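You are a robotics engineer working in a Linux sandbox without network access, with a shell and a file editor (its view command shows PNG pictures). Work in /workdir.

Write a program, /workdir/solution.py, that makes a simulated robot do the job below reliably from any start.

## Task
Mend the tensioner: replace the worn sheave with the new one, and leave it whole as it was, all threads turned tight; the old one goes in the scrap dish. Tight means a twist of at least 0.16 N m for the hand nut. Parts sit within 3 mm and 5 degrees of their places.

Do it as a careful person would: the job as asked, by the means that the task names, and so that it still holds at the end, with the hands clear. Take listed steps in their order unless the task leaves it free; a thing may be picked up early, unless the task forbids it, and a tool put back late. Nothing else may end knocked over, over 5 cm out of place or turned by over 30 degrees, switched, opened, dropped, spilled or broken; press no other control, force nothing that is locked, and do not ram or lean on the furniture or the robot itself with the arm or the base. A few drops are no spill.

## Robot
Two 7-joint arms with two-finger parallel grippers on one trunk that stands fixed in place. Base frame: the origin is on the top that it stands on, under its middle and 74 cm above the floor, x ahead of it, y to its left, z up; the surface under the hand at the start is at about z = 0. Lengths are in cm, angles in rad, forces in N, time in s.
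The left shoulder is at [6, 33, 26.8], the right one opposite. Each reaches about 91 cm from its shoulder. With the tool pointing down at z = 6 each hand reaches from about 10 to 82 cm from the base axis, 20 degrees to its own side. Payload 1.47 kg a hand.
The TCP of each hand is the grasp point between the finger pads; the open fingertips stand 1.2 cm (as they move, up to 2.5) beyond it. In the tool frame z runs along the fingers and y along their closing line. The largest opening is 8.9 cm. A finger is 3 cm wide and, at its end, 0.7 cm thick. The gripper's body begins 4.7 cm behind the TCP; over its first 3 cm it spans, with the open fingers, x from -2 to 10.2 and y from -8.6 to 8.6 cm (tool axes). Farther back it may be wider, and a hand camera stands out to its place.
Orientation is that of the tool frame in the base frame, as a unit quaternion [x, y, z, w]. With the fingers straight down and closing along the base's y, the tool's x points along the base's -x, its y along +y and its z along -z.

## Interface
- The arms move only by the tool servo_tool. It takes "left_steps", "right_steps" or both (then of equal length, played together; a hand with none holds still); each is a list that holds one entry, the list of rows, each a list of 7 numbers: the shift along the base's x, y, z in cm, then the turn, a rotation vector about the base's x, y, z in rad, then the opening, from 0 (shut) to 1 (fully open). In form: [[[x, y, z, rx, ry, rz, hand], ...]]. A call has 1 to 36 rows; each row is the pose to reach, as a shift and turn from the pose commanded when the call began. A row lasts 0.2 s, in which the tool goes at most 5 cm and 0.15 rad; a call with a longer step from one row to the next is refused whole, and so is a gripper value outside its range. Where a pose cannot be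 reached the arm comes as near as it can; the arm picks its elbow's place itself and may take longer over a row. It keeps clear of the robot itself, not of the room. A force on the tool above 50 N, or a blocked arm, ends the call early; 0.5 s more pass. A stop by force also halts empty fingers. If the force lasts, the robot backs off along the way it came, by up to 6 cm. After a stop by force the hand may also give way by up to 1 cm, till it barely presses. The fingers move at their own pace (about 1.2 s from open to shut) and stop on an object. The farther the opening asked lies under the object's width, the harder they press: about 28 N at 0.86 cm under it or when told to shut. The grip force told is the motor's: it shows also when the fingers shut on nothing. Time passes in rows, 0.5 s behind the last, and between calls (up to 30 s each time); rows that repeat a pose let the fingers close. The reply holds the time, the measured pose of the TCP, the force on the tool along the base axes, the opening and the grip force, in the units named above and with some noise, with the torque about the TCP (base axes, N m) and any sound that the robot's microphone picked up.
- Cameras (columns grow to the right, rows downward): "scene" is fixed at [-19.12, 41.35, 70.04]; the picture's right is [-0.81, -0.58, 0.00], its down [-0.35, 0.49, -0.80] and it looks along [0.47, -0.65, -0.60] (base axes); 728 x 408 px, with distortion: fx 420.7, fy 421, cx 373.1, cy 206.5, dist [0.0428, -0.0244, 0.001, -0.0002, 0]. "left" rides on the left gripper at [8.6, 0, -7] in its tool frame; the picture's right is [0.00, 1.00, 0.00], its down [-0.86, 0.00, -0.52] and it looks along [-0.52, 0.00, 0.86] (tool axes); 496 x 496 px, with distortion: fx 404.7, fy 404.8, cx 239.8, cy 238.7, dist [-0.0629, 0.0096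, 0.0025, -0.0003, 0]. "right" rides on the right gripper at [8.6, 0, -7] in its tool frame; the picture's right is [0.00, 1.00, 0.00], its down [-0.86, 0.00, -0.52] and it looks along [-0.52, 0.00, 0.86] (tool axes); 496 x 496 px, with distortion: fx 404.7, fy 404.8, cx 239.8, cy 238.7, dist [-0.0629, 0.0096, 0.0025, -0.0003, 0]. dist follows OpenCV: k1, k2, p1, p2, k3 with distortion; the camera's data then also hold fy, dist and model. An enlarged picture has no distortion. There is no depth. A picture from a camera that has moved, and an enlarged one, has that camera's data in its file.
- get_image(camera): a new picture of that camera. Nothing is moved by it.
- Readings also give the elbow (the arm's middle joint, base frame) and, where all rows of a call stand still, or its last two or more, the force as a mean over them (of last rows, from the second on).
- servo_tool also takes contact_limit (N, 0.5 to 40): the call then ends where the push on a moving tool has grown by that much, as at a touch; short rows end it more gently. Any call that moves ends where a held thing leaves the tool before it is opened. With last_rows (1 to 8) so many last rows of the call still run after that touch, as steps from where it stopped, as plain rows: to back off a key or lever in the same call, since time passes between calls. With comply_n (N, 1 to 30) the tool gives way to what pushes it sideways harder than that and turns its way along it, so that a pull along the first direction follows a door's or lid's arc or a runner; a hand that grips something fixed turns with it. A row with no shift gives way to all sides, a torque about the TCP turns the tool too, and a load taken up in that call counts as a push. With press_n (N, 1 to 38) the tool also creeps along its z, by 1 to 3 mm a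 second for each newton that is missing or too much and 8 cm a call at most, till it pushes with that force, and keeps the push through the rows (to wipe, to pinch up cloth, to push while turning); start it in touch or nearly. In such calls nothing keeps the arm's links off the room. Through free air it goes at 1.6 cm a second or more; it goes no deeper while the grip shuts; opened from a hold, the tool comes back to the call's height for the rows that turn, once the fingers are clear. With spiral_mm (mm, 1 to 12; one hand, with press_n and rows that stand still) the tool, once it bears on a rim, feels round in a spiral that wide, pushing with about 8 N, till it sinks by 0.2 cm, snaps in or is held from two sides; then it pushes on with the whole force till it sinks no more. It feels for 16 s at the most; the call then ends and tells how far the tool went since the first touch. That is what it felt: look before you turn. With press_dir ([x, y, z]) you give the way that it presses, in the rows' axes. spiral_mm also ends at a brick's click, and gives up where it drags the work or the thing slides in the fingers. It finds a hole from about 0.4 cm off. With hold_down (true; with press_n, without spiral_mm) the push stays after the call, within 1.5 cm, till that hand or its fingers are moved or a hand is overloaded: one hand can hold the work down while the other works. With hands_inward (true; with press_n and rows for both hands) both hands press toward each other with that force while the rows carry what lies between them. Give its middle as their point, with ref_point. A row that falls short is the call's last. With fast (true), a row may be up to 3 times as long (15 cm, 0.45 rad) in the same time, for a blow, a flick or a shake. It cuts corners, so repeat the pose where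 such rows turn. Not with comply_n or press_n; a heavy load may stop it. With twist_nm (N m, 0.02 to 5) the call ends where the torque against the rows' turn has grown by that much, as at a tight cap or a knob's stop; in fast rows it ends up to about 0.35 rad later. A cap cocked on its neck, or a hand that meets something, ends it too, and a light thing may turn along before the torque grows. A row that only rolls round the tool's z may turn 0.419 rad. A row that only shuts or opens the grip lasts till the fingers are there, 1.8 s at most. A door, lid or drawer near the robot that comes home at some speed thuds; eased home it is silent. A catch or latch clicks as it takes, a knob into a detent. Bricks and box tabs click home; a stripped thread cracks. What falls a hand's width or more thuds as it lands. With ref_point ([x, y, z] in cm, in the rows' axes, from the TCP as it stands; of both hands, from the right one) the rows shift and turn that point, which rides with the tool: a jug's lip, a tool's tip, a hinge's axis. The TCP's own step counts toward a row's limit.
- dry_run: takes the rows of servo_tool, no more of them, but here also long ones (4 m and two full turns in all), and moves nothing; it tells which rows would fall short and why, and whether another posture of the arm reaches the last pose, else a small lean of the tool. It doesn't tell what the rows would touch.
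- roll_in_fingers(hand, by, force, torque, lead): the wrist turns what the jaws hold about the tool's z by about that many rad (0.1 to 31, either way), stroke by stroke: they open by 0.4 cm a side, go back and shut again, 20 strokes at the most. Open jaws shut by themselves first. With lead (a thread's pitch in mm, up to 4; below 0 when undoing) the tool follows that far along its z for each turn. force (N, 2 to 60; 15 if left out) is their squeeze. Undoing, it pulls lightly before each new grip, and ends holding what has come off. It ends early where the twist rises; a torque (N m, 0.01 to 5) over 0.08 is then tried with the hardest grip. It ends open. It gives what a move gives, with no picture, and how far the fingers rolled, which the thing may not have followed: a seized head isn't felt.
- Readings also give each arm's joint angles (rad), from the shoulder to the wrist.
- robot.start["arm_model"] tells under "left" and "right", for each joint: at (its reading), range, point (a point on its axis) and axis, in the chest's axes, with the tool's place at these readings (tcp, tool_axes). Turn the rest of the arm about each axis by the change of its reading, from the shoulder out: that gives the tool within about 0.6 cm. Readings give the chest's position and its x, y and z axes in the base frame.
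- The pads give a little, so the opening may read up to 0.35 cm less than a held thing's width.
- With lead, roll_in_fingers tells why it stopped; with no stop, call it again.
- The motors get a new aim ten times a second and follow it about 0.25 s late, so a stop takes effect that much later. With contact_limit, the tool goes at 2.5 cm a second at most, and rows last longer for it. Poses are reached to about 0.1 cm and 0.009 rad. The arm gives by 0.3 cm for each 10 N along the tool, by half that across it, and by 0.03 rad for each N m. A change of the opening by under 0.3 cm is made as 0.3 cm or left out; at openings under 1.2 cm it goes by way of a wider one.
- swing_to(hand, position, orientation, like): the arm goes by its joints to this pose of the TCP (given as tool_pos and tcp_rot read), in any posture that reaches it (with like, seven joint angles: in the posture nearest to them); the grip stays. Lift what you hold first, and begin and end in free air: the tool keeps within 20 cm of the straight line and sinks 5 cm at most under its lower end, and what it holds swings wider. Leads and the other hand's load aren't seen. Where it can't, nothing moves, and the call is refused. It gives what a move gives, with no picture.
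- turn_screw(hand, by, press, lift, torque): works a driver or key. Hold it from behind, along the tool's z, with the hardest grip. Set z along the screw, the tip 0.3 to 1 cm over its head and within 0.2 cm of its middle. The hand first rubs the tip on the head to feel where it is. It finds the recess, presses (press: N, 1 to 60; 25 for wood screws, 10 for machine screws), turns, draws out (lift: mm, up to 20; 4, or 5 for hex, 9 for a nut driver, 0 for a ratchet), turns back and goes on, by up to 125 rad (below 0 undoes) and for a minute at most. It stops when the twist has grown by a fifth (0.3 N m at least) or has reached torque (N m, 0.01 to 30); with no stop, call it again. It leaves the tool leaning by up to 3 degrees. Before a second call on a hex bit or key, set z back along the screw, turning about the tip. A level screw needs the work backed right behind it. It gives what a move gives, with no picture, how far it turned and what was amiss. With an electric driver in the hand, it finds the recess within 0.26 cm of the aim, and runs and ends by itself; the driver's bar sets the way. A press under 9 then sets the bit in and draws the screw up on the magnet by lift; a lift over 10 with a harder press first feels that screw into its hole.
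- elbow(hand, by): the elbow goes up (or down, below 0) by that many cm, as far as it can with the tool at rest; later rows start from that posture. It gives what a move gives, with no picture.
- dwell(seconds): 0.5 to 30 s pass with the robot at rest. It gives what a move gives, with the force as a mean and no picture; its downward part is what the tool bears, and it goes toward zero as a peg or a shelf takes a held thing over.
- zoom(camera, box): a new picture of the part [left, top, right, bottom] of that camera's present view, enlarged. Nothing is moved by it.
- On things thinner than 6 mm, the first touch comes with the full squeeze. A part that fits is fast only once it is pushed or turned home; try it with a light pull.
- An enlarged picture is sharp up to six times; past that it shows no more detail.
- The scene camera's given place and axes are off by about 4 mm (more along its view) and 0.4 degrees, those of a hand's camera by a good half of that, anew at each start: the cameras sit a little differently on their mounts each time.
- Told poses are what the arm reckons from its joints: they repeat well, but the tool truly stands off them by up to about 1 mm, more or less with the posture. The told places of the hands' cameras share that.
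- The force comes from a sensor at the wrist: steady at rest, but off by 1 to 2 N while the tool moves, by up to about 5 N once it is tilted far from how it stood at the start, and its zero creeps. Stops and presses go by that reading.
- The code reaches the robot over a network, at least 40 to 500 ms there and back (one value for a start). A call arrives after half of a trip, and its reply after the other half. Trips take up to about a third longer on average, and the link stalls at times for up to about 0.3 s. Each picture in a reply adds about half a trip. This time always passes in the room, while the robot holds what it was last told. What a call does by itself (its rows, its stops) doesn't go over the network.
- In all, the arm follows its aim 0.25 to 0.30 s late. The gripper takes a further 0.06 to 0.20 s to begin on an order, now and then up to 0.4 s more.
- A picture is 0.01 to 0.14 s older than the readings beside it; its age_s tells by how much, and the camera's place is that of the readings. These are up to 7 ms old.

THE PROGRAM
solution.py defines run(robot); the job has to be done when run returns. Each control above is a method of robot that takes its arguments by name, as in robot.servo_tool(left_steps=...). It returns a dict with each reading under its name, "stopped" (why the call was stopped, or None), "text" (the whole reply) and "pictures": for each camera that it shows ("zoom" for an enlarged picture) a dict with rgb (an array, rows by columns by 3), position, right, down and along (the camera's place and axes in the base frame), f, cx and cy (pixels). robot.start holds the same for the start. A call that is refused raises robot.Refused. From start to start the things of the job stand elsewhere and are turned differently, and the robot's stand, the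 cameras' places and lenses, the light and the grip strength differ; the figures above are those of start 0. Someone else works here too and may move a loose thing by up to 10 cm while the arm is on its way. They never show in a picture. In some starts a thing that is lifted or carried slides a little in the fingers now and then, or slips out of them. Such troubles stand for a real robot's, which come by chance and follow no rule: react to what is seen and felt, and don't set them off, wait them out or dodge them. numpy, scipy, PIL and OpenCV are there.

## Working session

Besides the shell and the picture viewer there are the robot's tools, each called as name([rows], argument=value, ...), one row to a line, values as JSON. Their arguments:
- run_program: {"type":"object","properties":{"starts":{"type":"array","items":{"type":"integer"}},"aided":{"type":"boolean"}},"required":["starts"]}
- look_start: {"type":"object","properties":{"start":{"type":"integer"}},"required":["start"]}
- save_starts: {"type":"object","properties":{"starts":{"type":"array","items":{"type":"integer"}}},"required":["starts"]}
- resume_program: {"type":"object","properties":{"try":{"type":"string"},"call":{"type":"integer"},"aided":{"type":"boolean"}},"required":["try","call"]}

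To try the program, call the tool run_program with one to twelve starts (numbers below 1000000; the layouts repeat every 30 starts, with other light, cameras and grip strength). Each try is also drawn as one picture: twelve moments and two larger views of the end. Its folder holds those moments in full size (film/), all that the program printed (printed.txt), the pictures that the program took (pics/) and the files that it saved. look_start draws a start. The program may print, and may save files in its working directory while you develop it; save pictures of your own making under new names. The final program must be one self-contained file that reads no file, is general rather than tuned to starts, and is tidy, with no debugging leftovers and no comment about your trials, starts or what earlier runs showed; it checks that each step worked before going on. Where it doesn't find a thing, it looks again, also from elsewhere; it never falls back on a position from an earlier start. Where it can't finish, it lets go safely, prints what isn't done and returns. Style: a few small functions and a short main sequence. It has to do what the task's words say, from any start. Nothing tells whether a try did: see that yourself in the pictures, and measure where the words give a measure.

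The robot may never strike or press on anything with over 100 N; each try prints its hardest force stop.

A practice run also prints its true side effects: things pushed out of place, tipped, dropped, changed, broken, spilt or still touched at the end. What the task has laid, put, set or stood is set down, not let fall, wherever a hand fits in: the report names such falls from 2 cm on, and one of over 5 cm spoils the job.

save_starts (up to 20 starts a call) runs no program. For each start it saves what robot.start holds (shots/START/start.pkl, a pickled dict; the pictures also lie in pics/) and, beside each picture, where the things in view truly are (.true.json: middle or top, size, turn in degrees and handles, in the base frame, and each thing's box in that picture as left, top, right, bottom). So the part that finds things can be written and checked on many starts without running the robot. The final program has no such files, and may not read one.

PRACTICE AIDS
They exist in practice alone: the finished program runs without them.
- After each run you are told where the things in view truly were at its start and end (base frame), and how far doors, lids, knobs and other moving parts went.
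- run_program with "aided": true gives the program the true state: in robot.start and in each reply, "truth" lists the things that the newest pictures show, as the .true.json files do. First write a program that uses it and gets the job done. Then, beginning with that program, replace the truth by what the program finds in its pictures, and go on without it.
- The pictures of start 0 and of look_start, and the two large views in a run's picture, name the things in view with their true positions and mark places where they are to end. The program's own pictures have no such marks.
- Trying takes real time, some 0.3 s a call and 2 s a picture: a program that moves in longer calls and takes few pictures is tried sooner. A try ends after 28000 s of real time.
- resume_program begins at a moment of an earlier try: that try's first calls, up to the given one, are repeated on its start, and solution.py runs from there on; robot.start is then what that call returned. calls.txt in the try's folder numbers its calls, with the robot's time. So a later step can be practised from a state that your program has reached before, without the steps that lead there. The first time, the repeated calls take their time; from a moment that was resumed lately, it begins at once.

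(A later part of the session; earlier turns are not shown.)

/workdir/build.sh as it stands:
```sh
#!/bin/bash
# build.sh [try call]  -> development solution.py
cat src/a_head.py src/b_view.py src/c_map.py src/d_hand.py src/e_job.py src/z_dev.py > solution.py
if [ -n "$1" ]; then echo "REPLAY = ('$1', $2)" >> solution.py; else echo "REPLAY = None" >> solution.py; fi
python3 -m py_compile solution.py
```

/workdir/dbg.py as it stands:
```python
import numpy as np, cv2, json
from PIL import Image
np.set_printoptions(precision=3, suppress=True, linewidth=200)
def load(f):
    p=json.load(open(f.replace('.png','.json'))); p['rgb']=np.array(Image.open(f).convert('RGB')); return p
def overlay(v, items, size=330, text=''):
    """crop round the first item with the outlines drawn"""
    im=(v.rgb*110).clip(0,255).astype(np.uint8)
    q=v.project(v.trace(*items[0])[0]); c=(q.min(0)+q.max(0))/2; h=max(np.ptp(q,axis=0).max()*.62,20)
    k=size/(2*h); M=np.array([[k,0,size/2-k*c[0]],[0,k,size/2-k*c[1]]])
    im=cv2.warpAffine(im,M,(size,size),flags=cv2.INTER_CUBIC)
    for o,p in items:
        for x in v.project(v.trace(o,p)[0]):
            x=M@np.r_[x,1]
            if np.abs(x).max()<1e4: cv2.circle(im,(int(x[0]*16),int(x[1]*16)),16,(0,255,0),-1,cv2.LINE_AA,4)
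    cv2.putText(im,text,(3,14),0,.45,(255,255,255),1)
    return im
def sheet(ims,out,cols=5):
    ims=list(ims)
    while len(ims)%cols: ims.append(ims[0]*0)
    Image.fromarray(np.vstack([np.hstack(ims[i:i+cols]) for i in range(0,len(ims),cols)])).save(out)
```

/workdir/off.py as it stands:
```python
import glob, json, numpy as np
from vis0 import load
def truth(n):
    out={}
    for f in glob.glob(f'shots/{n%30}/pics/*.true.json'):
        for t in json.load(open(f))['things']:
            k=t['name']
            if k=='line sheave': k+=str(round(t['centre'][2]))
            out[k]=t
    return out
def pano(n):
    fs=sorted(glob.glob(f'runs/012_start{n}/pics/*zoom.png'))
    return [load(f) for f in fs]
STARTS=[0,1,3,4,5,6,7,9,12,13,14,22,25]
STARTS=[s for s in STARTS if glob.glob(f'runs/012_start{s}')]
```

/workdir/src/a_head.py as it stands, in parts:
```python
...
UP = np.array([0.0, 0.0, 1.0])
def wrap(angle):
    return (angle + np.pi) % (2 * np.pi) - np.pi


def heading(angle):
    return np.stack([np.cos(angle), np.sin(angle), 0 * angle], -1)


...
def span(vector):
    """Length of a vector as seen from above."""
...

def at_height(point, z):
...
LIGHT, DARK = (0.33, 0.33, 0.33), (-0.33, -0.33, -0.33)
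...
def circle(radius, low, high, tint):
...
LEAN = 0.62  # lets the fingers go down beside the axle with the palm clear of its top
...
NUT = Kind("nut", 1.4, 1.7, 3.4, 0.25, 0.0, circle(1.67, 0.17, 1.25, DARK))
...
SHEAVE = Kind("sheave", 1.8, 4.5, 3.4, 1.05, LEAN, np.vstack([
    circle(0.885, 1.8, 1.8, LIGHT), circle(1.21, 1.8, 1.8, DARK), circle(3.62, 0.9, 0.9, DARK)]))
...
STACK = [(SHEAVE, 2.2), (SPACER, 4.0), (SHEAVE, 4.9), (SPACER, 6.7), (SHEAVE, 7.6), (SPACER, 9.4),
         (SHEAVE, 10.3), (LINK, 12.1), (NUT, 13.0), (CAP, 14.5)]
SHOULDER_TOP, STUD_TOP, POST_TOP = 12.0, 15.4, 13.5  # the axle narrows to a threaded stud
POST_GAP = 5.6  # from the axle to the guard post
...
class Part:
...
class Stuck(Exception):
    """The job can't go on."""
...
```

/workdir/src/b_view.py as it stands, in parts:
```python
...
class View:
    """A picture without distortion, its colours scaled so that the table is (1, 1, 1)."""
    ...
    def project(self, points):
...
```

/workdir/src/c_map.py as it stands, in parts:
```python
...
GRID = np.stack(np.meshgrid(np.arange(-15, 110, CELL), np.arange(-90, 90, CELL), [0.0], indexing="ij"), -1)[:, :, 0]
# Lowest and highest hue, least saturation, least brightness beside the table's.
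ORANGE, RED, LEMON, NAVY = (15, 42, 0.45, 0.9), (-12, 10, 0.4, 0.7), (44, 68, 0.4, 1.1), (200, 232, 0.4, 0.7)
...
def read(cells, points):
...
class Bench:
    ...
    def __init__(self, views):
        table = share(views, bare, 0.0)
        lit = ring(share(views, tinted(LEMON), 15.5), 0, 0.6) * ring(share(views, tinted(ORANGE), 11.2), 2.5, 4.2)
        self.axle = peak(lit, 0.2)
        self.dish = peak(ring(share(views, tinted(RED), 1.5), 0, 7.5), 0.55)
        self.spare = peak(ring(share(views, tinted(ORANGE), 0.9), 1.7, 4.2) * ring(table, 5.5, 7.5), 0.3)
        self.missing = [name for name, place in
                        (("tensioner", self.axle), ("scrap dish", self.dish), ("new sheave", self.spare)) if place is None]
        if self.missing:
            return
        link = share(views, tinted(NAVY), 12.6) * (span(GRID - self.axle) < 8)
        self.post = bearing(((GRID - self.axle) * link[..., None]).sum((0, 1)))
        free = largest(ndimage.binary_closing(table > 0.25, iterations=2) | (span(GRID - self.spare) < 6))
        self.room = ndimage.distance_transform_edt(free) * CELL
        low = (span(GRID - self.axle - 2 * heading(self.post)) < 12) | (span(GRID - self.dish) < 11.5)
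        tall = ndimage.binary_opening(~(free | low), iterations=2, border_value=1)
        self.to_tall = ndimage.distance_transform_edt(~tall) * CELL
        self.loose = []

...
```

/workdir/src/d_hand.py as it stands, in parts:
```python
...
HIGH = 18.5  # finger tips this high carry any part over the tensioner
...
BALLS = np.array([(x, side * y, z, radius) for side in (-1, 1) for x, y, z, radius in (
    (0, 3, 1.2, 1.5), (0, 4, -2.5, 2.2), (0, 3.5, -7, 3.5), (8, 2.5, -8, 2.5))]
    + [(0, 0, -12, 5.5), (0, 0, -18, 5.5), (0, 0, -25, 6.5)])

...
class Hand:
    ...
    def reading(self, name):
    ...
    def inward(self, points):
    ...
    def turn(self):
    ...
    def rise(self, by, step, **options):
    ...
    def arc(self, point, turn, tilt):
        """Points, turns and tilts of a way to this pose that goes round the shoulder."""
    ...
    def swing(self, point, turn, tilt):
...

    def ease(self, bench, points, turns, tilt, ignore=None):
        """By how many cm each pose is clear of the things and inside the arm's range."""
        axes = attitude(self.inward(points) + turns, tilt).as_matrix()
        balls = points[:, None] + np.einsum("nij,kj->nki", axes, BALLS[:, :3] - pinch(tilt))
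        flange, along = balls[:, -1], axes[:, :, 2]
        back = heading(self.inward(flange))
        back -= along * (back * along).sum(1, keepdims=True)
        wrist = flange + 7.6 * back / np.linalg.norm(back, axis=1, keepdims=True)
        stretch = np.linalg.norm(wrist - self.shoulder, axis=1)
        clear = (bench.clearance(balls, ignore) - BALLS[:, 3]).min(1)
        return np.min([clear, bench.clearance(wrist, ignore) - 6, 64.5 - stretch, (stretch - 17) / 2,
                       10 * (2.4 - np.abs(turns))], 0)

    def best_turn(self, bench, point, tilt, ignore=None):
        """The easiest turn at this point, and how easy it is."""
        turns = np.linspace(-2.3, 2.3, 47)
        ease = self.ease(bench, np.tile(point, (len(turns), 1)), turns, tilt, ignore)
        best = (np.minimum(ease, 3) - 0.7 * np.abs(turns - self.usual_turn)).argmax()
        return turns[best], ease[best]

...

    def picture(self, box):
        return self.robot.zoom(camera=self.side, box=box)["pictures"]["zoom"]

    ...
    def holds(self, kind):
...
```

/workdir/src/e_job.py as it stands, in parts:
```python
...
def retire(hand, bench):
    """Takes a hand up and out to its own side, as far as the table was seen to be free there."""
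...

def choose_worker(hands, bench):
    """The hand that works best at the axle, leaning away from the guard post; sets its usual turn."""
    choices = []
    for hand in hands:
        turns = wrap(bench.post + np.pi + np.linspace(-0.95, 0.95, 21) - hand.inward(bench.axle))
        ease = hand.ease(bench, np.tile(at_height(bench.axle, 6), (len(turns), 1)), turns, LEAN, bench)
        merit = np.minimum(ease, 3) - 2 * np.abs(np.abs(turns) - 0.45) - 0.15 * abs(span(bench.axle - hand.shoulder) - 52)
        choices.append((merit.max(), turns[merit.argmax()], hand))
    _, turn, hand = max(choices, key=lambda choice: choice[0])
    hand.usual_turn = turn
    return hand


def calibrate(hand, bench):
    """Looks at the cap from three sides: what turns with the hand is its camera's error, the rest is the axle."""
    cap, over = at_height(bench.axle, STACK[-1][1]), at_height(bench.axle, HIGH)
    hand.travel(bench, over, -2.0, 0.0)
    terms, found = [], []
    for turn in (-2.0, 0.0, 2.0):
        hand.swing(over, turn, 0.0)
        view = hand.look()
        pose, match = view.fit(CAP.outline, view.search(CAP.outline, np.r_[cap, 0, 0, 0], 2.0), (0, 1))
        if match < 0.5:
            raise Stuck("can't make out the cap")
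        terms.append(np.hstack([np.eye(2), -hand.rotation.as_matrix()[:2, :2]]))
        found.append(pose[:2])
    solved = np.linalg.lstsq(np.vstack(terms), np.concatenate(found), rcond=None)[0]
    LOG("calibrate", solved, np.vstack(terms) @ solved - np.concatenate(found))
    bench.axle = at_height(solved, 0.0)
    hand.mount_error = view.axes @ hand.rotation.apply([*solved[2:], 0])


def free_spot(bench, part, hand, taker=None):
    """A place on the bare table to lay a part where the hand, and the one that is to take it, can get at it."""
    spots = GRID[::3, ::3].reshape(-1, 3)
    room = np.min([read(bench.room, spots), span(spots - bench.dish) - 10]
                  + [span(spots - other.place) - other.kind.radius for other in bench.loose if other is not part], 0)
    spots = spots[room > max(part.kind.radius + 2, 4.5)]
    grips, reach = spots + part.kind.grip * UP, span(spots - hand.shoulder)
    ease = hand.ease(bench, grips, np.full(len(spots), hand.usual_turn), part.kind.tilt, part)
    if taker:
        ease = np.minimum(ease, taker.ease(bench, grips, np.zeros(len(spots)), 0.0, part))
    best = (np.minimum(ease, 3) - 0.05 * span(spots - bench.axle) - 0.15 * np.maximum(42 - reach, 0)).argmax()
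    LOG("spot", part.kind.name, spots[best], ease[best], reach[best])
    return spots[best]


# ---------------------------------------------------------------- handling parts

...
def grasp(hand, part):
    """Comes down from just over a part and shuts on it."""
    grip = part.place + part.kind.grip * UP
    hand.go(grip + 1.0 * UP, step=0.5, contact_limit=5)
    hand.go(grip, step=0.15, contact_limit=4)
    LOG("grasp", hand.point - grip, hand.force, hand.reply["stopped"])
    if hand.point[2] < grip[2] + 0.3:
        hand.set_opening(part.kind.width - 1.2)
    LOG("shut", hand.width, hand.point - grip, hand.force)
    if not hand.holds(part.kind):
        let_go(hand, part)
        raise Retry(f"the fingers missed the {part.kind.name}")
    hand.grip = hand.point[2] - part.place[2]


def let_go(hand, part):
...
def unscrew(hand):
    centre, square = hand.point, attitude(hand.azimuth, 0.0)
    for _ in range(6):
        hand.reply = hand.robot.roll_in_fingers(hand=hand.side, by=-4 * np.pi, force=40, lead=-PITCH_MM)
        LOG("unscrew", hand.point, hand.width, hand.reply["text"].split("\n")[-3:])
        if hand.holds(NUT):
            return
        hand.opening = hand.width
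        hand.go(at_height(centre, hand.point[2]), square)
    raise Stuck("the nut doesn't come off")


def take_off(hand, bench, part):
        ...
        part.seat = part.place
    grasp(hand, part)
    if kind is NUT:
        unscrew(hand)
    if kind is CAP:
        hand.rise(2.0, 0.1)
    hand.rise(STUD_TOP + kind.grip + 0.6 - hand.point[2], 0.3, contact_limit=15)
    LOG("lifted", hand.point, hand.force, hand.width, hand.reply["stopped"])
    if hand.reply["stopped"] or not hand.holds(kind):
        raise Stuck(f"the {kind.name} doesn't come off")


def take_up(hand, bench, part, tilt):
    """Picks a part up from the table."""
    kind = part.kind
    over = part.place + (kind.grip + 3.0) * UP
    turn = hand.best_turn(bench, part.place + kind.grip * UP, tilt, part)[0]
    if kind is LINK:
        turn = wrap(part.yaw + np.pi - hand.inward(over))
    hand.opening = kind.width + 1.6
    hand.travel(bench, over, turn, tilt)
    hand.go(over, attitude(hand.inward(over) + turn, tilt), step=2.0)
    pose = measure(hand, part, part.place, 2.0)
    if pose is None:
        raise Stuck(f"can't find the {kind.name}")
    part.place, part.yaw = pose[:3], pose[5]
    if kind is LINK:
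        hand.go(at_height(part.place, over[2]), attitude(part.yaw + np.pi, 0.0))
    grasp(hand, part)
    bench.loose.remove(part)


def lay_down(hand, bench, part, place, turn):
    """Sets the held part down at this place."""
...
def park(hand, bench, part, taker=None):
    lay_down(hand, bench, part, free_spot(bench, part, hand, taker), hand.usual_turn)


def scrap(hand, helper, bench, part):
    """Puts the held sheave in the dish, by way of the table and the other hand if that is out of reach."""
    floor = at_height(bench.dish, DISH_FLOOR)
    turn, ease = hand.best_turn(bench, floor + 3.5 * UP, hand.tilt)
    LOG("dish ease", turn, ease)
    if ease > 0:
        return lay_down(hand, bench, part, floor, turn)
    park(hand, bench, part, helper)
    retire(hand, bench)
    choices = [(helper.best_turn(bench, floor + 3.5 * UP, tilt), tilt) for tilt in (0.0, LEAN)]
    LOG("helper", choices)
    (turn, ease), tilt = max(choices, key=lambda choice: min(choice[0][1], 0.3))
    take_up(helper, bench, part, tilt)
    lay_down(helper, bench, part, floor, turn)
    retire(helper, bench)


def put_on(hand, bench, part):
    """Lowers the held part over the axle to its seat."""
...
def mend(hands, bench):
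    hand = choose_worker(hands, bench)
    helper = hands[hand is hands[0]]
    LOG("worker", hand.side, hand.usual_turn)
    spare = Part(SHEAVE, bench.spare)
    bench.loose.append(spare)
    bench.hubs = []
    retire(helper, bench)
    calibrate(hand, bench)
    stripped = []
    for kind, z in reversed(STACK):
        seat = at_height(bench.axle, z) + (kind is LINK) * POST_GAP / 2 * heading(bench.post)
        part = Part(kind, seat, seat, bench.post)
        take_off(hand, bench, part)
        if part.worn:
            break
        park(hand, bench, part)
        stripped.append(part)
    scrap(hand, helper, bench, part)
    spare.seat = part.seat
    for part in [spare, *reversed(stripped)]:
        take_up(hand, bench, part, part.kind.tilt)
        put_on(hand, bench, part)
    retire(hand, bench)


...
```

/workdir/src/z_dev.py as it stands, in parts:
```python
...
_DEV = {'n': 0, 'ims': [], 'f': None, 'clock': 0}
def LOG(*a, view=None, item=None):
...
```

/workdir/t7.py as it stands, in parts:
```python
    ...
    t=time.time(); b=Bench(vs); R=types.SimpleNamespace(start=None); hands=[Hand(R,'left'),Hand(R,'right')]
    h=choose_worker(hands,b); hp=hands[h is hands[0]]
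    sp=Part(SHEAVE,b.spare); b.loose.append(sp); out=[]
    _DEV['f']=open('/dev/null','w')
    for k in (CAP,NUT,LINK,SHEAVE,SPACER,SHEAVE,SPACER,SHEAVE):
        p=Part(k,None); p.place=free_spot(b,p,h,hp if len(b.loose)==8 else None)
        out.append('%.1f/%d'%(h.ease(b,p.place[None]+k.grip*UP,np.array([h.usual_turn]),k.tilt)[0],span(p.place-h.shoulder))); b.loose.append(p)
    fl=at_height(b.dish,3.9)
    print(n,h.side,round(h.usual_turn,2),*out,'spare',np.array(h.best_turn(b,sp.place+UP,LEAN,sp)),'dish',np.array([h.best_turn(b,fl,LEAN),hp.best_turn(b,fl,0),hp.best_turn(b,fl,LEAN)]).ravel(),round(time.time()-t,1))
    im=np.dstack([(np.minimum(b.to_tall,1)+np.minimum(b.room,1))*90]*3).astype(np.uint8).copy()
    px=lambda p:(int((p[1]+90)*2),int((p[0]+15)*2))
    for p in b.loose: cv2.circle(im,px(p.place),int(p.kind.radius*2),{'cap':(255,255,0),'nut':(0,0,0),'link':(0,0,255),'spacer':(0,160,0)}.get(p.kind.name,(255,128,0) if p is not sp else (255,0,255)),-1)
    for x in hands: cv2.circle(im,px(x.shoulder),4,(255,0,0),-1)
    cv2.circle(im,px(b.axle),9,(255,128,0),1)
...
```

View /workdir/tmp/m.png

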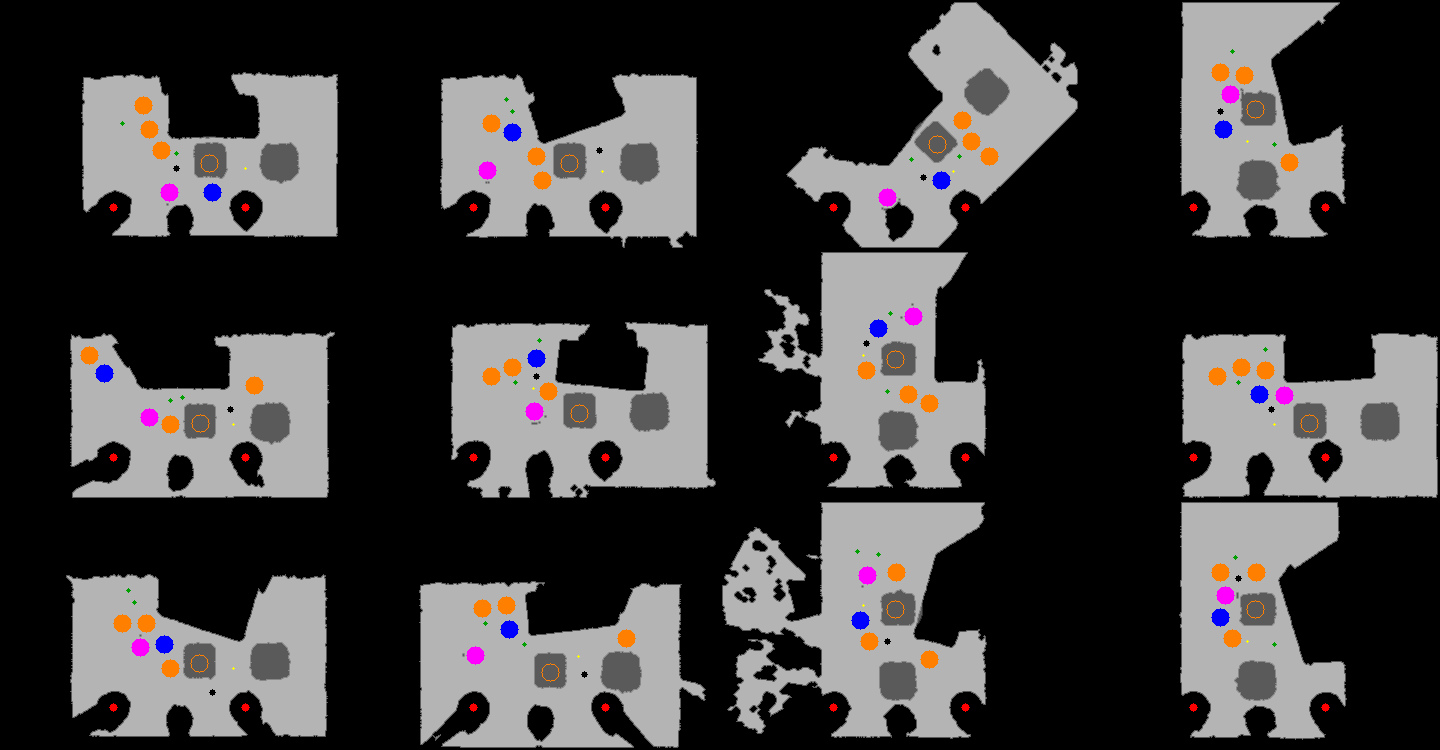

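```bash
cd /workdir && python3 - <<'EOF'
import re
s=open('src/c_map.py').read()
i=s.index("        self.loose = []")
s=s[:i]+'''        self.loose = []  # the parts that lie on the table
        self.top = 16.1  # of what is on the axle

    def clearance(self, points, targets):
        """How far each row of points is from the things, but for the one that its target is in.

        Whatever wasn't seen to be bare table or a known thing counts as tall.
        """
        way = heading(self.post)
        discs = [(self.axle + 2 * way, 9.0, 2.2), (self.axle, 4.5, self.top), (self.axle, 1.0, STUD_TOP),
                 (self.axle + POST_GAP * way, 1.0, POST_TOP), (self.dish, 9.0, 3.0)]
        discs += [(part.place, part.kind.radius, part.kind.height) for part in self.loose]
        gaps = [(read(self.to_tall, points), 28.0)] + [
            (span(points - middle) - radius + 99 * (span(targets - middle) < radius)[:, None], top)
            for middle, radius, top in discs]
        return np.min([np.hypot(np.maximum(gap, 0), np.maximum(points[..., 2] - top, 0)) for gap, top in gaps], 0)

'''
open('src/c_map.py','w').write(s)
s=open('src/d_hand.py').read()
s=s.replace('''(0, 3, 1.2, 1.5), (0, 4, -2.5, 2.2), (0, 3.5, -7, 3.5), (8, 2.5, -8, 2.5))]
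    + [(0, 0, -12, 5.5), (0, 0, -18, 5.5), (0, 0, -25, 6.5)])''','''(0, 2.5, 1.5, 1.0), (0, 4, -2.5, 2.2), (0, 3.5, -7, 3.5), (8, 2.5, -8, 2.5), (0, 5, -25, 5.5))]
    + [(0, 0, -12, 5.5), (0, 0, -18, 5.5), (0, 0, -25, 6)])''')
s=s.replace("def ease(self, bench, points, turns, tilt, ignore=None):","def ease(self, bench, points, turns, tilt):")
s=s.replace('''        clear = (bench.clearance(balls, ignore) - BALLS[:, 3]).min(1)
        return np.min([clear, bench.clearance(wrist, ignore) - 6, 64.5 - stretch, (stretch - 17) / 2,
                       10 * (2.4 - np.abs(turns))], 0)
''','''        clear = bench.clearance(np.concatenate([balls, wrist[:, None]], 1), points) - np.r_[BALLS[:, 3], 6]
        return np.min([clear.min(1), 64.5 - stretch, (stretch - 17) / 2], 0)
''')
i=s.index("    def best_turn"); j=s.index("    def picture")
s=s[:i]+'''    def best_turns(self, bench, points, tilt, turns=np.linspace(-2.2, 2.2, 23)):
        """For each point the best of these turns, its ease, and a merit that also counts how usual it is."""
        ease = np.array([self.ease(bench, points, np.full(len(points), turn), tilt) for turn in turns])
        merit = np.minimum(ease, 3) - 0.6 * np.abs(turns - self.usual_turn)[:, None]
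        return turns[merit.argmax(0)], ease[merit.argmax(0), np.arange(len(points))], merit.max(0)

    def best_turn(self, bench, point, tilt):
        return [values[0] for values in self.best_turns(bench, point[None], tilt)]

    def travel(self, bench, point, turn, tilt):
        """Goes up, across at the lowest height that is clear, and stays over the point."""
        z = max(HIGH, point[2])
        if span(point - self.point) < 3 and abs(turn - self.turn()) < 0.2 and tilt == self.tilt:
            return self.swing(at_height(point, max(point[2], self.point[2])), turn, tilt)
        points, turns, tilts = self.arc(point, turn, tilt)
        heights = z + np.arange(0, 17, 4)
        ease = [min(self.ease(bench, at_height(each, z)[None], one[None], lean)[0]
                    for each, one, lean in zip(points, turns, tilts)) for z in heights]
        z = heights[np.minimum(ease, 0.5).argmax()]
        LOG("travel", self.side, at_height(point, z), turn, np.array(ease), self.reading("joint angles"))
        if self.point[2] < z - 1 and self.rise(z - self.point[2], 3.0):
            return self.reply["stopped"]
        return self.swing(at_height(point, z), turn, tilt)

'''+s[j:]
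open('src/d_hand.py','w').write(s)
s=open('src/e_job.py').read()
i=s.index("def choose_worker"); j=s.index("def calibrate")
s=s[:i]+'''def spots(bench, kind, hand):
    """The places on the bare table with room for such a part, with the hand's turn at each and a merit."""
    places = GRID[::3, ::3].reshape(-1, 3)
    room = np.min([read(bench.room, places)] + [span(places - part.place) - part.kind.radius for part in bench.loose], 0)
    places = places[room > max(kind.radius + 1.5, 4.0)]
    turns, _, merit = hand.best_turns(bench, places + kind.grip * UP, kind.tilt, hand.usual_turn + np.linspace(-0.8, 0.8, 5))
    awkward = np.maximum(np.abs(span(places - hand.shoulder) - 52) - 11, 0)
    return places, turns, merit - 0.12 * awkward - 0.02 * span(places - bench.axle)


def choose_worker(hands, bench):
    """The hand that works best at the axle, leaning away from the guard post, and has room to lay parts."""
    merits = []
    for hand in hands:
        turns = wrap(bench.post + np.pi + np.linspace(-0.95, 0.95, 21) - hand.inward(bench.axle))
        ease = hand.ease(bench, np.tile(at_height(bench.axle, 6), (len(turns), 1)), turns, LEAN)
        merit = np.minimum(ease, 1) - 2 * np.abs(np.abs(turns) - 0.5)
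        hand.usual_turn = turns[merit.argmax()]
        room = np.sort(spots(bench, SHEAVE, hand)[2])[-150:].mean()
        merits.append(merit.max() + room - 0.12 * abs(span(bench.axle - hand.shoulder) - 52))
        LOG("worker", hand.side, hand.usual_turn, merit.max(), room, merits[-1])
    return hands[np.argmax(merits)]


'''+s[j:]
i=s.index("def free_spot"); j=s.index("# ---------------------------------------------------------------- handling")
s=s[:i]+'''def free_spot(bench, kind, hand, taker=None):
    """The best place and turn to lay such a part; with a taker, one at which that hand can get it too."""
    places, turns, merit = spots(bench, kind, hand)
    if taker:
        merit = np.minimum(merit, taker.best_turns(bench, places + kind.grip * UP, kind.tilt)[2])
    best = merit.argmax()
    LOG("spot", kind.name, places[best], turns[best], merit[best])
    return places[best], turns[best]


'''+s[j:]
s=s.replace("hand.best_turn(bench, part.place + kind.grip * UP, tilt, part)[0]","hand.best_turn(bench, part.place + kind.grip * UP, tilt)[0]")
s=s.replace("lay_down(hand, bench, part, free_spot(bench, part, hand, taker), hand.usual_turn)","lay_down(hand, bench, part, *free_spot(bench, part.kind, hand, taker))")
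s=s.replace("turn, ease = hand.best_turn(bench, floor + 3.5 * UP, hand.tilt)","turn, ease, _ = hand.best_turn(bench, floor + SHEAVE.grip * UP, LEAN)")
s=s.replace("    if ease > 0:\n","    if ease > 1:\n")
i=s.index("    choices = [(helper.best_turn"); j=s.index("    retire(helper, bench)\n\n\ndef put_on")
s=s[:i]+'''    take_up(helper, bench, part, LEAN)
    lay_down(helper, bench, part, floor, helper.best_turn(bench, floor + SHEAVE.grip * UP, LEAN)[0])
'''+s[j:]
s=s.replace('''    if hand.reply["stopped"] or not hand.holds(kind):
        raise Stuck(f"the {kind.name} doesn't come off")
''','''    if hand.reply["stopped"] or not hand.holds(kind):
        raise Stuck(f"the {kind.name} doesn't come off")
    bench.top = part.seat[2]
''')
s=s.replace('''    let_go(hand, part)
    hand.rise(max(HIGH''','''    let_go(hand, part)
    bench.top = seat[2] + kind.height
    hand.rise(max(HIGH''')
s=s.replace('''    hand = choose_worker(hands, bench)
    helper = hands[hand is hands[0]]
    LOG("worker", hand.side, hand.usual_turn)
    spare = Part(SHEAVE, bench.spare)
    bench.loose.append(spare)
''','''    spare = Part(SHEAVE, bench.spare)
    bench.loose.append(spare)
    hand = choose_worker(hands, bench)
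    helper = hands[hand is hands[0]]
''')
open('src/e_job.py','w').write(s)
s=open('t7.py').read()
i=s.index("    h=choose_worker"); j=s.index("    im=np.dstack")
s=s[:i]+'''    sp=Part(SHEAVE,b.spare); b.loose.append(sp); out=[]
    _DEV['f']=open('/dev/null','w')
    h=choose_worker(hands,b); hp=hands[h is hands[0]]
    fl=at_height(b.dish,1.45)
    for k,z in STACK[::-1][:8]:
        b.top=z
        if z==4.9 and h.best_turn(b,fl,LEAN)[1]>1: break
        p=Part(k,None); p.place,tn=free_spot(b,k,h,hp if z==4.9 else None)
        out.append('%.1f/%d/%.1f'%(h.ease(b,p.place[None]+k.grip*UP,np.array([tn]),k.tilt)[0],span(p.place-h.shoulder),tn)); b.loose.append(p)
    print(n,h.side,round(h.usual_turn,2),*out,'spare',np.array(h.best_turn(b,sp.place+UP,LEAN))[:2],'dish',np.array([h.best_turn(b,fl,LEAN)[:2],hp.best_turn(b,fl,LEAN)[:2]]).ravel(),'relay',np.array(hp.best_turn(b,p.place+UP,LEAN))[:2],round(time.time()-t,1))
'''+s[j:]
open('t7.py','w').write(s)
EOF
./build.sh && python3 t7.py
```

```text
0 left 0.54 4.0/41/0.5 4.1/37/0.5 4.2/48/0.5 3.7/39/0.9 3.0/42/0.5 3.3/57/0.5 2.6/40/0.5 3.6/49/0.5 spare [-1.4   2.93] dish [ 0.   -0.82  1.6   4.19] relay [0.   2.74] 2.4
1 left 0.49 3.2/41/0.5 3.1/44/0.5 3.0/67/0.5 3.0/40/0.9 3.1/52/0.5 3.3/42/0.5 3.7/56/0.5 3.6/52/0.5 spare [2.2  3.75] dish [ 0.   -0.69 -1.6   4.02] relay [-0.4   3.35] 2.4
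3 right 0.81 3.3/43/0.8 3.6/40/0.8 3.9/40/0.8 3.5/49/0.8 3.1/63/0.8 3.2/60/0.8 3.0/49/0.0 spare [ 0.8  -0.42] dish [  0.8    7.14   0.   -10.35] relay [  0.   -12.63] 2.2
5 left -0.47 3.4/43/-0.5 3.2/51/-0.5 3.7/40/-0.5 3.0/48/-0.5 3.3/53/-0.5 3.0/59/-0.5 3.0/49/-0.5 spare [-0.4   3.43] dish [-1.2   4.05  1.    3.46] relay [1.8  0.26] 2.2
6 left 1.67 3.4/62/1.7 3.2/65/1.7 3.7/42/1.7 2.9/39/1.3 3.0/71/1.3 3.1/34/1.7 1.9/63/1.3 spare [2.  3.5] dish [-0.4   3.24 -2.    3.76] relay [-1.2   0.83] 2.2
7 left 0.46 4.0/44/0.5 3.8/47/0.5 3.5/55/0.5 3.0/48/0.5 3.1/41/0.5 3.2/42/-0.3 3.2/47/0.5 3.3/54/0.5 spare [-1.    3.11] dish [ 0.   -5.62  1.4   4.16] relay [-1.4   2.97] 2.4
9 left -0.49 3.2/55/-0.5 3.5/61/-0.5 3.2/43/-0.5 3.6/48/-0.5 3.1/55/-0.5 3.3/51/-0.5 3.2/61/-0.5 spare [-0.4   2.25] dish [-1.2   3.97  1.    3.37] relay [-1.4  3.1] 2.3
12 left 0.53 3.1/45/0.5 3.2/47/0.5 3.4/44/0.5 4.0/54/0.5 3.1/42/0.5 3.6/60/0.5 3.7/47/0.5 3.3/41/0.5 spare [0.6  3.22] dish [ 0.   -9.38 -1.2   2.95] relay [-1.4   3.75] 2.5
13 left 0.53 3.5/63/0.5 3.0/40/0.5 3.0/43/0.5 3.5/44/0.5 3.5/51/0.5 3.3/43/0.5 3.0/55/0.5 spare [1.2  3.16] dish [-0.2   1.31  1.6   3.05] relay [-0.2   0.95] 2.3
14 left 1.86 4.0/58/1.9 3.0/60/1.9 3.5/41/1.9 2.9/57/2.3 3.8/42/1.9 4.0/42/1.9 4.1/40/1.9 spare [1.8 4.4] dish [-0.4   4.36 -2.    2.79] relay [ 0.   -5.33] 2.2
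22 left -0.54 3.7/56/-0.5 3.5/42/-0.5 3.0/48/-0.5 3.2/42/-0.5 3.1/53/-0.5 3.1/50/-0.5 3.0/45/-0.9 spare [-0.6   3.47] dish [-1.2   4.05  1.    2.37] relay [-2.2   2.92] 2.1
25 left -0.55 3.3/43/-0.5 3.3/46/-0.5 3.1/45/-0.5 3.3/41/-0.5 3.1/55/-0.5 3.4/52/-0.5 3.0/51/-0.5 spare [-0.4   3.74] dish [-1.2   4.05  1.    2.8 ] relay [-2.2   1.64] 2.2
```

View /workdir/tmp/m.png

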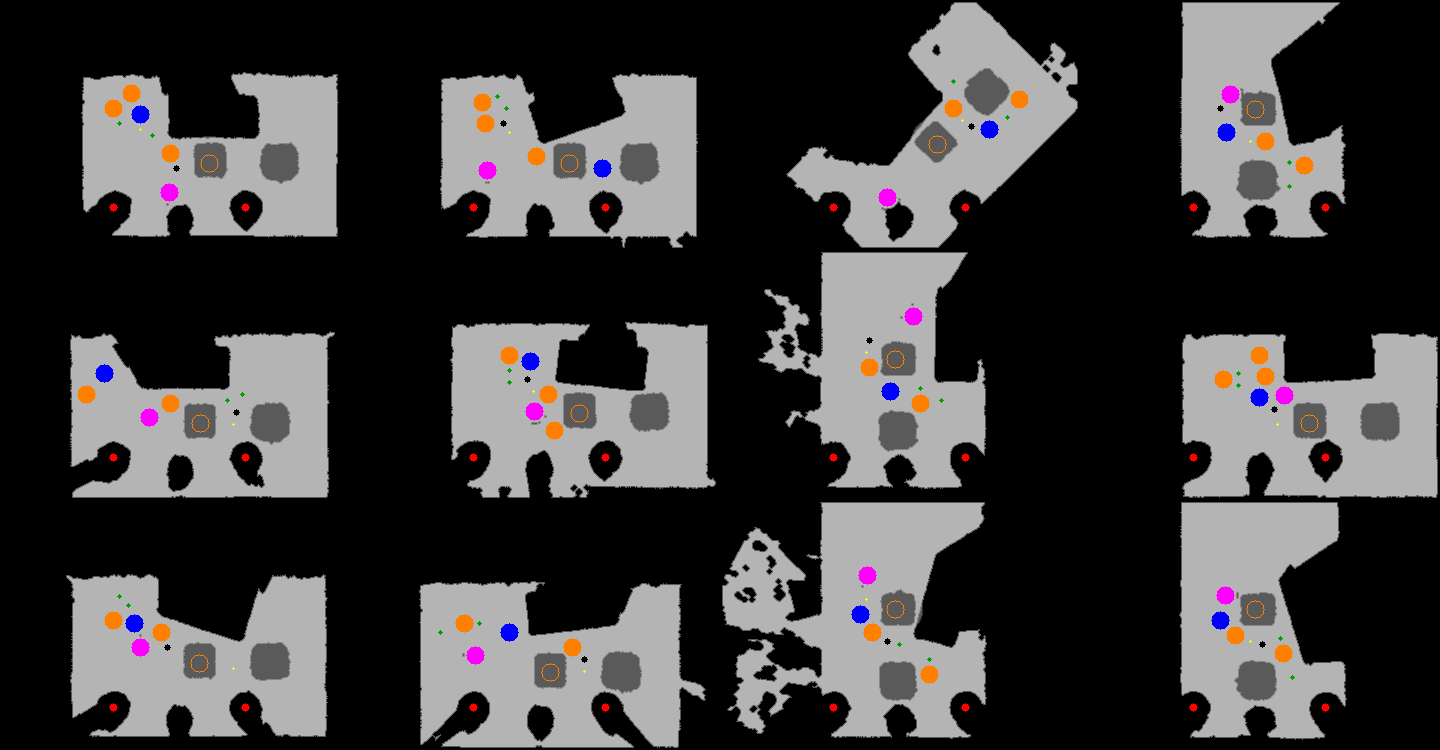

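```bash
cd /workdir && cat > t8.py <<'EOF'
from off import *
exec(open('src/a_head.py').read()+open('src/b_view.py').read())
from dbg import *
ims=[]
o=np.vstack([circle(5,0,0,DARK),circle(5,5,5,DARK),circle(4,12,12,DARK),circle(2,20,20,DARK),circle(2,30,30,DARK)])
for n in (0,9,6,14):
  for p in pano(n):
    v=View(p,np.array([110,110,110]),np.zeros(3)); q=v.project(np.array([0,0,10.]))
    if 130<q[0]<360 and 50<q[1]<400: ims.append(overlay(v,[(o,np.zeros(6))],size=400))
sheet(ims[:8],'tmp/m.png',4)
EOF
python3 t8.py
```

```text
(no output)
```

View /workdir/tmp/m.png

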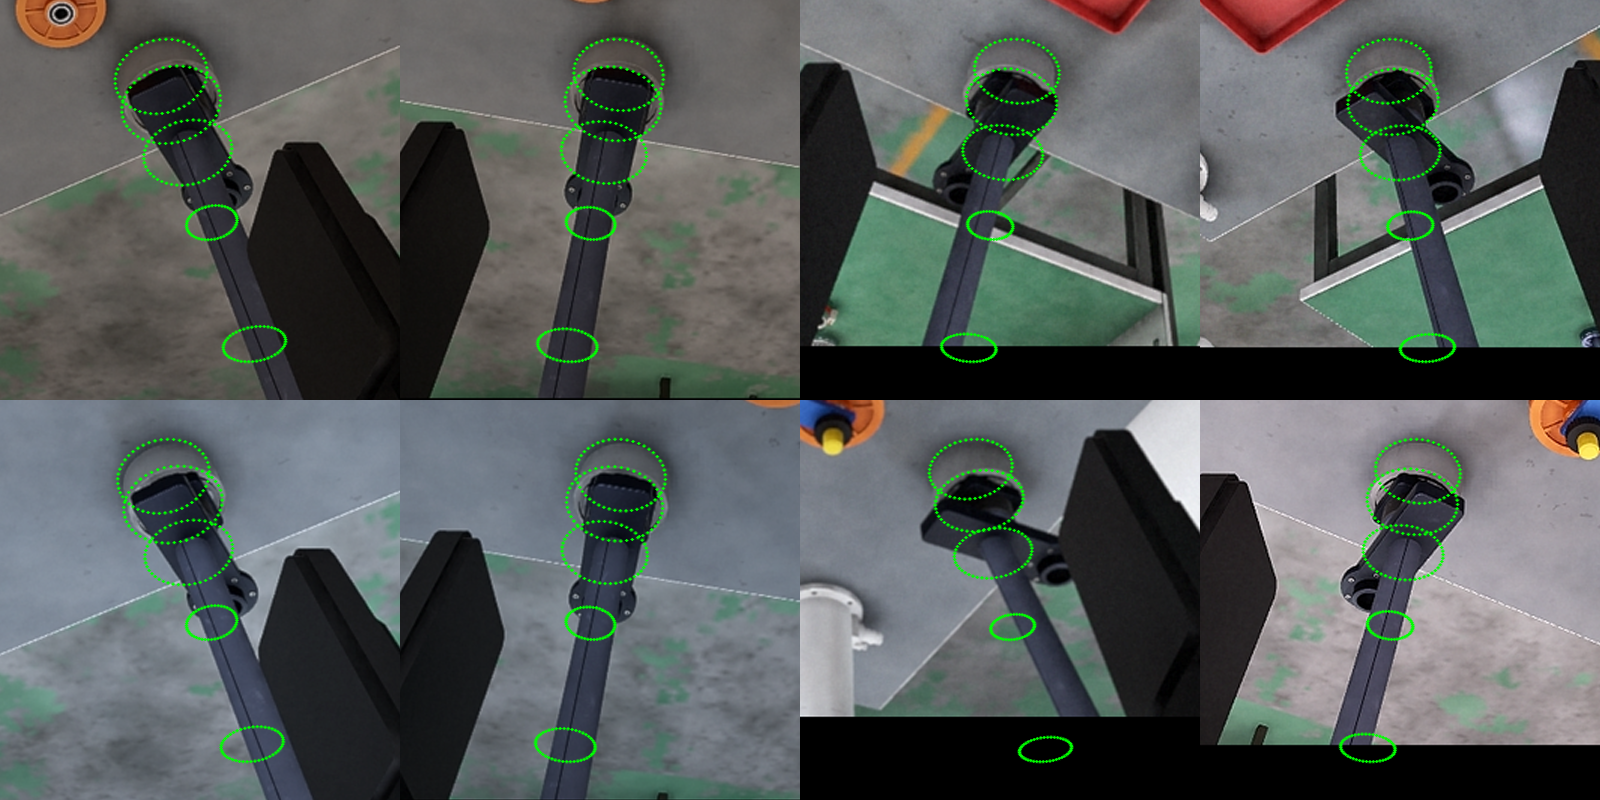

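```bash
cd /workdir && python3 - <<'EOF'
s=open('src/c_map.py').read()
s=s.replace("low = (span(GRID - self.axle - 2 * heading(self.post)) < 12) | (span(GRID - self.dish) < 11.5)\n        tall = ndimage.binary_opening(~(free | low)",
"known = (span(GRID - self.axle - 2 * heading(self.post)) < 12) | (span(GRID - self.dish) < 11.5) | (span(GRID) < 11)\n        tall = ndimage.binary_opening(~(free | known)")
s=s.replace("(self.axle + POST_GAP * way, 1.0, POST_TOP), (self.dish, 9.0, 3.0)]","(self.axle + POST_GAP * way, 0.5, POST_TOP), (self.dish, 9.0, 3.0), *TRUNK]")
s=s.replace("# Lowest and highest hue","TRUNK = [(np.zeros(3), 6.5, 13.0), (np.array([2.0, 0, 0]), 2.5, 99.0)]  # middle, radius and top of its foot and pole\n# Lowest and highest hue")
open('src/c_map.py','w').write(s)
s=open('src/e_job.py').read()
s=s.replace("np.linspace(-0.95, 0.95, 21)","np.linspace(-1.15, 1.15, 24)").replace("merit = np.minimum(ease, 1) - 2 * np.abs(np.abs(turns) - 0.5)","merit = np.minimum(ease, 1.5) - 2 * np.abs(np.abs(turns) - 0.45)")
open('src/e_job.py','w').write(s)
EOF
./build.sh && python3 t7.py
```

```text
0 left 0.46 2.8/47/0.1 3.8/41/0.5 3.6/37/0.5 4.1/47/0.5 2.8/41/-0.3 3.9/57/0.5 3.1/42/0.5 3.3/38/0.9 spare [-1.4   2.93] dish [ 0.   -0.82  1.6   4.19] relay [-1.2   3.66] 2.5
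1 left 0.4 3.3/41/0.4 4.2/46/0.4 2.5/48/0.4 2.7/41/0.4 3.3/53/0.4 3.2/42/0.4 3.4/58/0.4 3.2/53/0.4 spare [2.2  3.75] dish [ 0.   -0.69 -1.6   4.02] relay [-0.6   3.21] 2.5
3 left 0.63 3.3/45/0.6 2.9/51/0.6 3.0/42/0.6 3.2/59/0.2 2.4/47/0.6 3.0/72/0.2 1.6/50/0.2 2.9/76/0.6 spare [ 0.8  -2.29] dish [  0.   -10.35   0.8   10.99] relay [0.8  3.25] 2.4
5 left -0.49 3.4/43/-0.5 3.1/51/-0.5 3.8/40/-0.5 3.0/49/-0.5 3.2/53/-0.5 3.3/50/-0.5 2.9/60/-0.5 spare [-0.4   3.43] dish [-1.2   4.05  1.    3.46] relay [-2.2  2.4] 2.2
6 left 0.14 3.2/61/0.1 3.0/66/0.1 3.8/41/0.1 3.0/39/0.9 3.1/51/0.1 2.7/51/-0.7 1.7/60/0.1 spare [1.6  3.42] dish [-0.4   3.24 -2.    3.76] relay [-2.    0.43] 2.2
7 left 0.47 3.2/40/0.5 3.9/44/0.5 3.0/47/0.1 3.1/50/0.1 3.3/52/0.5 3.1/45/0.5 3.4/57/0.5 3.4/54/0.5 spare [1.   3.67] dish [ 0.   -5.62  1.4   4.16] relay [-1.    3.12] 2.5
9 left -0.41 3.3/55/-0.4 3.5/61/-0.4 3.4/43/-0.4 3.8/48/-0.4 3.1/52/-0.4 3.8/56/-0.4 3.4/59/-0.0 spare [-0.4   2.25] dish [-1.2   3.97  1.    3.37] relay [-0.2   3.23] 2.3
12 left 0.44 3.3/45/0.4 3.0/42/0.4 3.1/43/0.4 3.2/48/0.4 3.6/57/0.4 3.3/42/0.4 3.0/61/0.4 3.2/53/0.4 spare [0.6  2.99] dish [ 0.   -9.38 -1.2   2.95] relay [-1.6   3.21] 2.6
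13 left 0.45 3.1/47/0.4 3.3/63/0.4 2.9/40/0.4 3.0/44/0.4 3.6/49/0.4 2.8/56/0.0 3.4/42/0.4 spare [1.2  3.16] dish [-0.2   1.31  1.6   3.05] relay [-1.    4.24] 2.3
14 left 0.15 3.4/57/0.1 3.2/58/0.1 3.2/63/0.1 3.2/43/0.1 3.8/53/0.1 2.9/54/-0.3 3.0/47/0.1 spare [1.6  3.09] dish [-0.4   4.36 -2.    2.79] relay [-0.8   3.73] 2.3
22 left -0.46 3.4/55/-0.5 3.4/42/-0.5 3.2/46/-0.5 3.6/52/-0.5 2.8/40/-0.5 3.3/56/-0.1 2.9/45/-0.9 spare [-0.4   4.69] dish [-1.2   4.05 -2.2   2.18] relay [-2.2   2.92] 2.4
25 left -0.47 3.5/43/-0.5 3.2/48/-0.5 3.4/47/-0.5 3.7/42/-0.5 3.0/54/-0.5 3.4/52/-0.5 3.1/49/-0.5 spare [-0.4   3.74] dish [-1.2   4.05  1.    2.8 ] relay [-1.2  -1.78] 2.3
```

run_program(starts=[17])

```text
start 17: the program ran to its end; ended at 327 s after 74 calls; force stops 0; side effects: none; picture: runs/014_start17/film.png
truly, at the start (base frame, cm): line sheave middle [28.0, -15.0, 3.1], turned -90.0 degrees; new sheave middle [35.3, 22.3, 0.9], turned -141.0 degrees; line sheave middle [28.0, -15.0, 8.5], turned -90.0 degrees; line sheave middle [28.0, -15.0, 11.2], turned -90.0 degrees; guard link middle [30.8, -15.0, 12.4], turned -90.0 degrees; hand nut middle [28.0, -15.0, 13.7], turned -90.0 degrees; thread cap middle [28.0, -15.0, 15.3], turned -90.0 degrees; worn sheave middle [28.0, -15.0, 5.8], turned -90.0 degrees; scrap dish inside top [29.0, -50.0, 0.4], turned -90.0 degrees; leaflet middle [52.4, -10.9, 13.3], turned -94.0 degrees; scrap dish middle [29.0, -50.0, 1.5], turned -90.0 degrees
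truly, at the end (base frame, cm): line sheave middle [28.0, -15.0, 3.1], turned -90.0 degrees; new sheave middle [35.3, 22.3, 0.9], turned -141.0 degrees; line sheave middle [28.0, -15.0, 8.5], turned -90.0 degrees; line sheave middle [28.0, -15.0, 11.2], turned -90.0 degrees; guard link middle [30.8, -15.0, 12.4], turned -90.0 degrees; hand nut middle [28.0, -15.0, 14.5], turned 39.0 degrees; thread cap middle [28.5, 1.4, 0.8], turned -79.0 degrees; worn sheave middle [28.0, -15.0, 5.8], turned -90.0 degrees; scrap dish inside top [29.0, -50.0, 0.4], turned -90.0 degrees; leaflet middle [52.4, -10.9, 13.3], turned -94.0 degrees; scrap dish middle [29.0, -50.0, 1.5], turned -90.0 degrees
Not done: the nut doesn't come off
```

```bash
cd /workdir; cut -c1-260 runs/014_start17/log.txt
```

```text
[36 49s] worker left 0.41 1.42 1.89 3.22
[36 49s] worker right -1.22 -0.12 2.15 -0.8
[36 49s] travel right [ 10.93 -61.58  42.5 ] 0.0 [15.27 12.66  8.99  5.28  1.53] [ 0.24 -0.59 -0.12  1.92 -0.07  1.81  0.09]
[37 54s] travel left [ 28.  -15.   26.5] -2.0 [-2.2  -1.32  1.13  3.11  6.82] [ 0.85  0.21  0.02  1.13 -0.01  1.8   0.  ]
[44 69s] calibrate [ 28.05 -14.97  -0.11   0.2 ] [ 0.01 -0.02 -0.02  0.    0.01  0.02]
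[44 69s] travel left [ 28.05 -14.97  18.5 ] 0.41 [3.18 5.01 8.11 9.57 7.2 ] [ 1.25  0.21 -0.12  1.83  0.03  1.1   1.97]
[47 74s] measure cap [ 28.03 -14.97  14.5    0.     0.     0.02] 1.0 off [-0.02 -0.01  0.  ]
[49 77s] grasp [ 0.03  0.07 -0.05] [0.  0.  0.1] None
[50 78s] shut 1.6 [-0.01  0.04 -0.05] [-0.8 -1.1  0.4]
[51]   >> heard: pop
[52 84s] lifted [ 28.04 -14.98  16.39] [ 0.1 -0.1  0.1] 1.6 None
[52 84s] spot cap [28.5  1.5  0. ] 0.41 2.4
[52 84s] travel left [28.5  1.5 18.5] 0.41 [ 2.91  4.81  7.97 11.01  8.58] [ 1.09  0.23  0.06  1.88 -0.01  1.04  0.42]
[57 94s] laid [ 0.03 -0.   -0.02] [-0.1  0.   0.5] 1.6 stopped in row 15 (left hand): the force on the tool changed by as muc
[59 97s] travel left [ 28.05 -14.97  18.5 ] 0.41 [2.91 4.81 7.97 9.57 7.2 ] [ 0.99  0.05 -0.03  2.54 -0.01  0.55  0.42]
[63 102s] measure nut [ 27.94 -14.87  13.     0.     0.     0.02] 0.75 off [-0.11  0.09  0.  ]
[65 106s] grasp [-0.02  0.06 -0.02] [ 0.1 -0.3  0.3] None
[66 107s] shut 3.41 [-0.04  0.04 -0.02] [-0.5 -0.7  0.4]
[67]   >> fingers rolled: -12.566 | strokes: 7
[67 180s] unscrew [ 28.04 -14.96  13.53] 5.08 ['chest axes: [[1.0, 0.0, 0.0], [0.0, 1.0, 0.0], [0.0, 0.0, 1.0]]', 'fingers rolled: -12.566', 'strokes: 7']
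[69]   >> fingers rolled: -12.566 | strokes: 6
[69 248s] unscrew [ 28.   -14.94  13.83] 5.08 ['chest axes: [[1.0, 0.0, 0.0], [0.0, 1.0, 0.0], [0.0, 0.0, 1.0]]', 'fingers rolled: -12.566', 'strokes: 6']
[71]   >> fingers rolled: -12.566 | strokes: 6
[71 316s] unscrew [ 28.03 -14.97  14.17] 5.08 ['chest axes: [[1.0, 0.0, 0.0], [0.0, 1.0, 0.0], [0.0, 0.0, 1.0]]', 'fingers rolled: -12.566', 'strokes: 6']
[73]   >> fingers rolled: -2.269 | strokes: 2 | stopped: it has come off its thread and is still held
[73 325s] unscrew [ 28.04 -15.1   14.74] 3.41 ['fingers rolled: -2.269', 'strokes: 2', 'stopped: it has come off its thread and is still held']
[74 327s] lifted [ 28.02 -15.09  16.25] [ 0.1 -0.3  0. ] 5.08 None
```

```bash
cd /workdir && python3 - <<'EOF'
s=open('src/e_job.py').read()
s=s.replace('''        if hand.holds(NUT):
            return
''','''        if hand.holds(NUT):
            hand.opening = NUT.width - 1.2
            return
''')
s=s.replace(''', hand.reply["text"].split("\\n")[-3:])''',')')
s=s.replace('''    bench.top = part.seat[2]
''','''    bench.top = part.seat[2]
''')
open('src/e_job.py','w').write(s)
EOF
./build.sh runs/014_start17 73; tail -3 runs/014_start17/calls.txt
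```

```text
72 316.6 s servo_tool
73 325.0 s roll_in_fingers
74 326.8 s servo_tool
```

resume_program(try="runs/014_start17", call=73)

```text
start 17: the program ran to its end; ended at 950 s after 303 calls; force stops 0; side effects: none; picture: runs/015_start17/film.png
truly, at the start (base frame, cm): line sheave middle [28.0, -15.0, 3.1], turned -90.0 degrees; new sheave middle [35.3, 22.3, 0.9], turned -141.0 degrees; line sheave middle [28.0, -15.0, 8.5], turned -90.0 degrees; line sheave middle [28.0, -15.0, 11.2], turned -90.0 degrees; guard link middle [30.8, -15.0, 12.4], turned -90.0 degrees; hand nut middle [28.0, -15.0, 13.7], turned -90.0 degrees; thread cap middle [28.0, -15.0, 15.3], turned -90.0 degrees; worn sheave middle [28.0, -15.0, 5.8], turned -90.0 degrees; scrap dish inside top [29.0, -50.0, 0.4], turned -90.0 degrees; leaflet middle [52.4, -10.9, 13.3], turned -94.0 degrees; scrap dish middle [29.0, -50.0, 1.5], turned -90.0 degrees
truly, at the end (base frame, cm): line sheave middle [28.0, -15.0, 3.1], turned -90.0 degrees; new sheave middle [28.0, -15.0, 5.8], turned 117.0 degrees; line sheave middle [28.0, -15.0, 8.5], turned -89.0 degrees; line sheave middle [28.0, -15.0, 11.2], turned -90.0 degrees; guard link middle [30.8, -15.0, 12.3], turned -90.0 degrees; hand nut middle [28.0, -15.0, 14.5], turned 47.0 degrees; thread cap middle [28.0, -15.2, 16.0], turned -88.0 degrees; worn sheave middle [28.3, -50.6, 1.3], turned 156.0 degrees; scrap dish inside top [29.0, -50.0, 0.4], turned -90.0 degrees
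```

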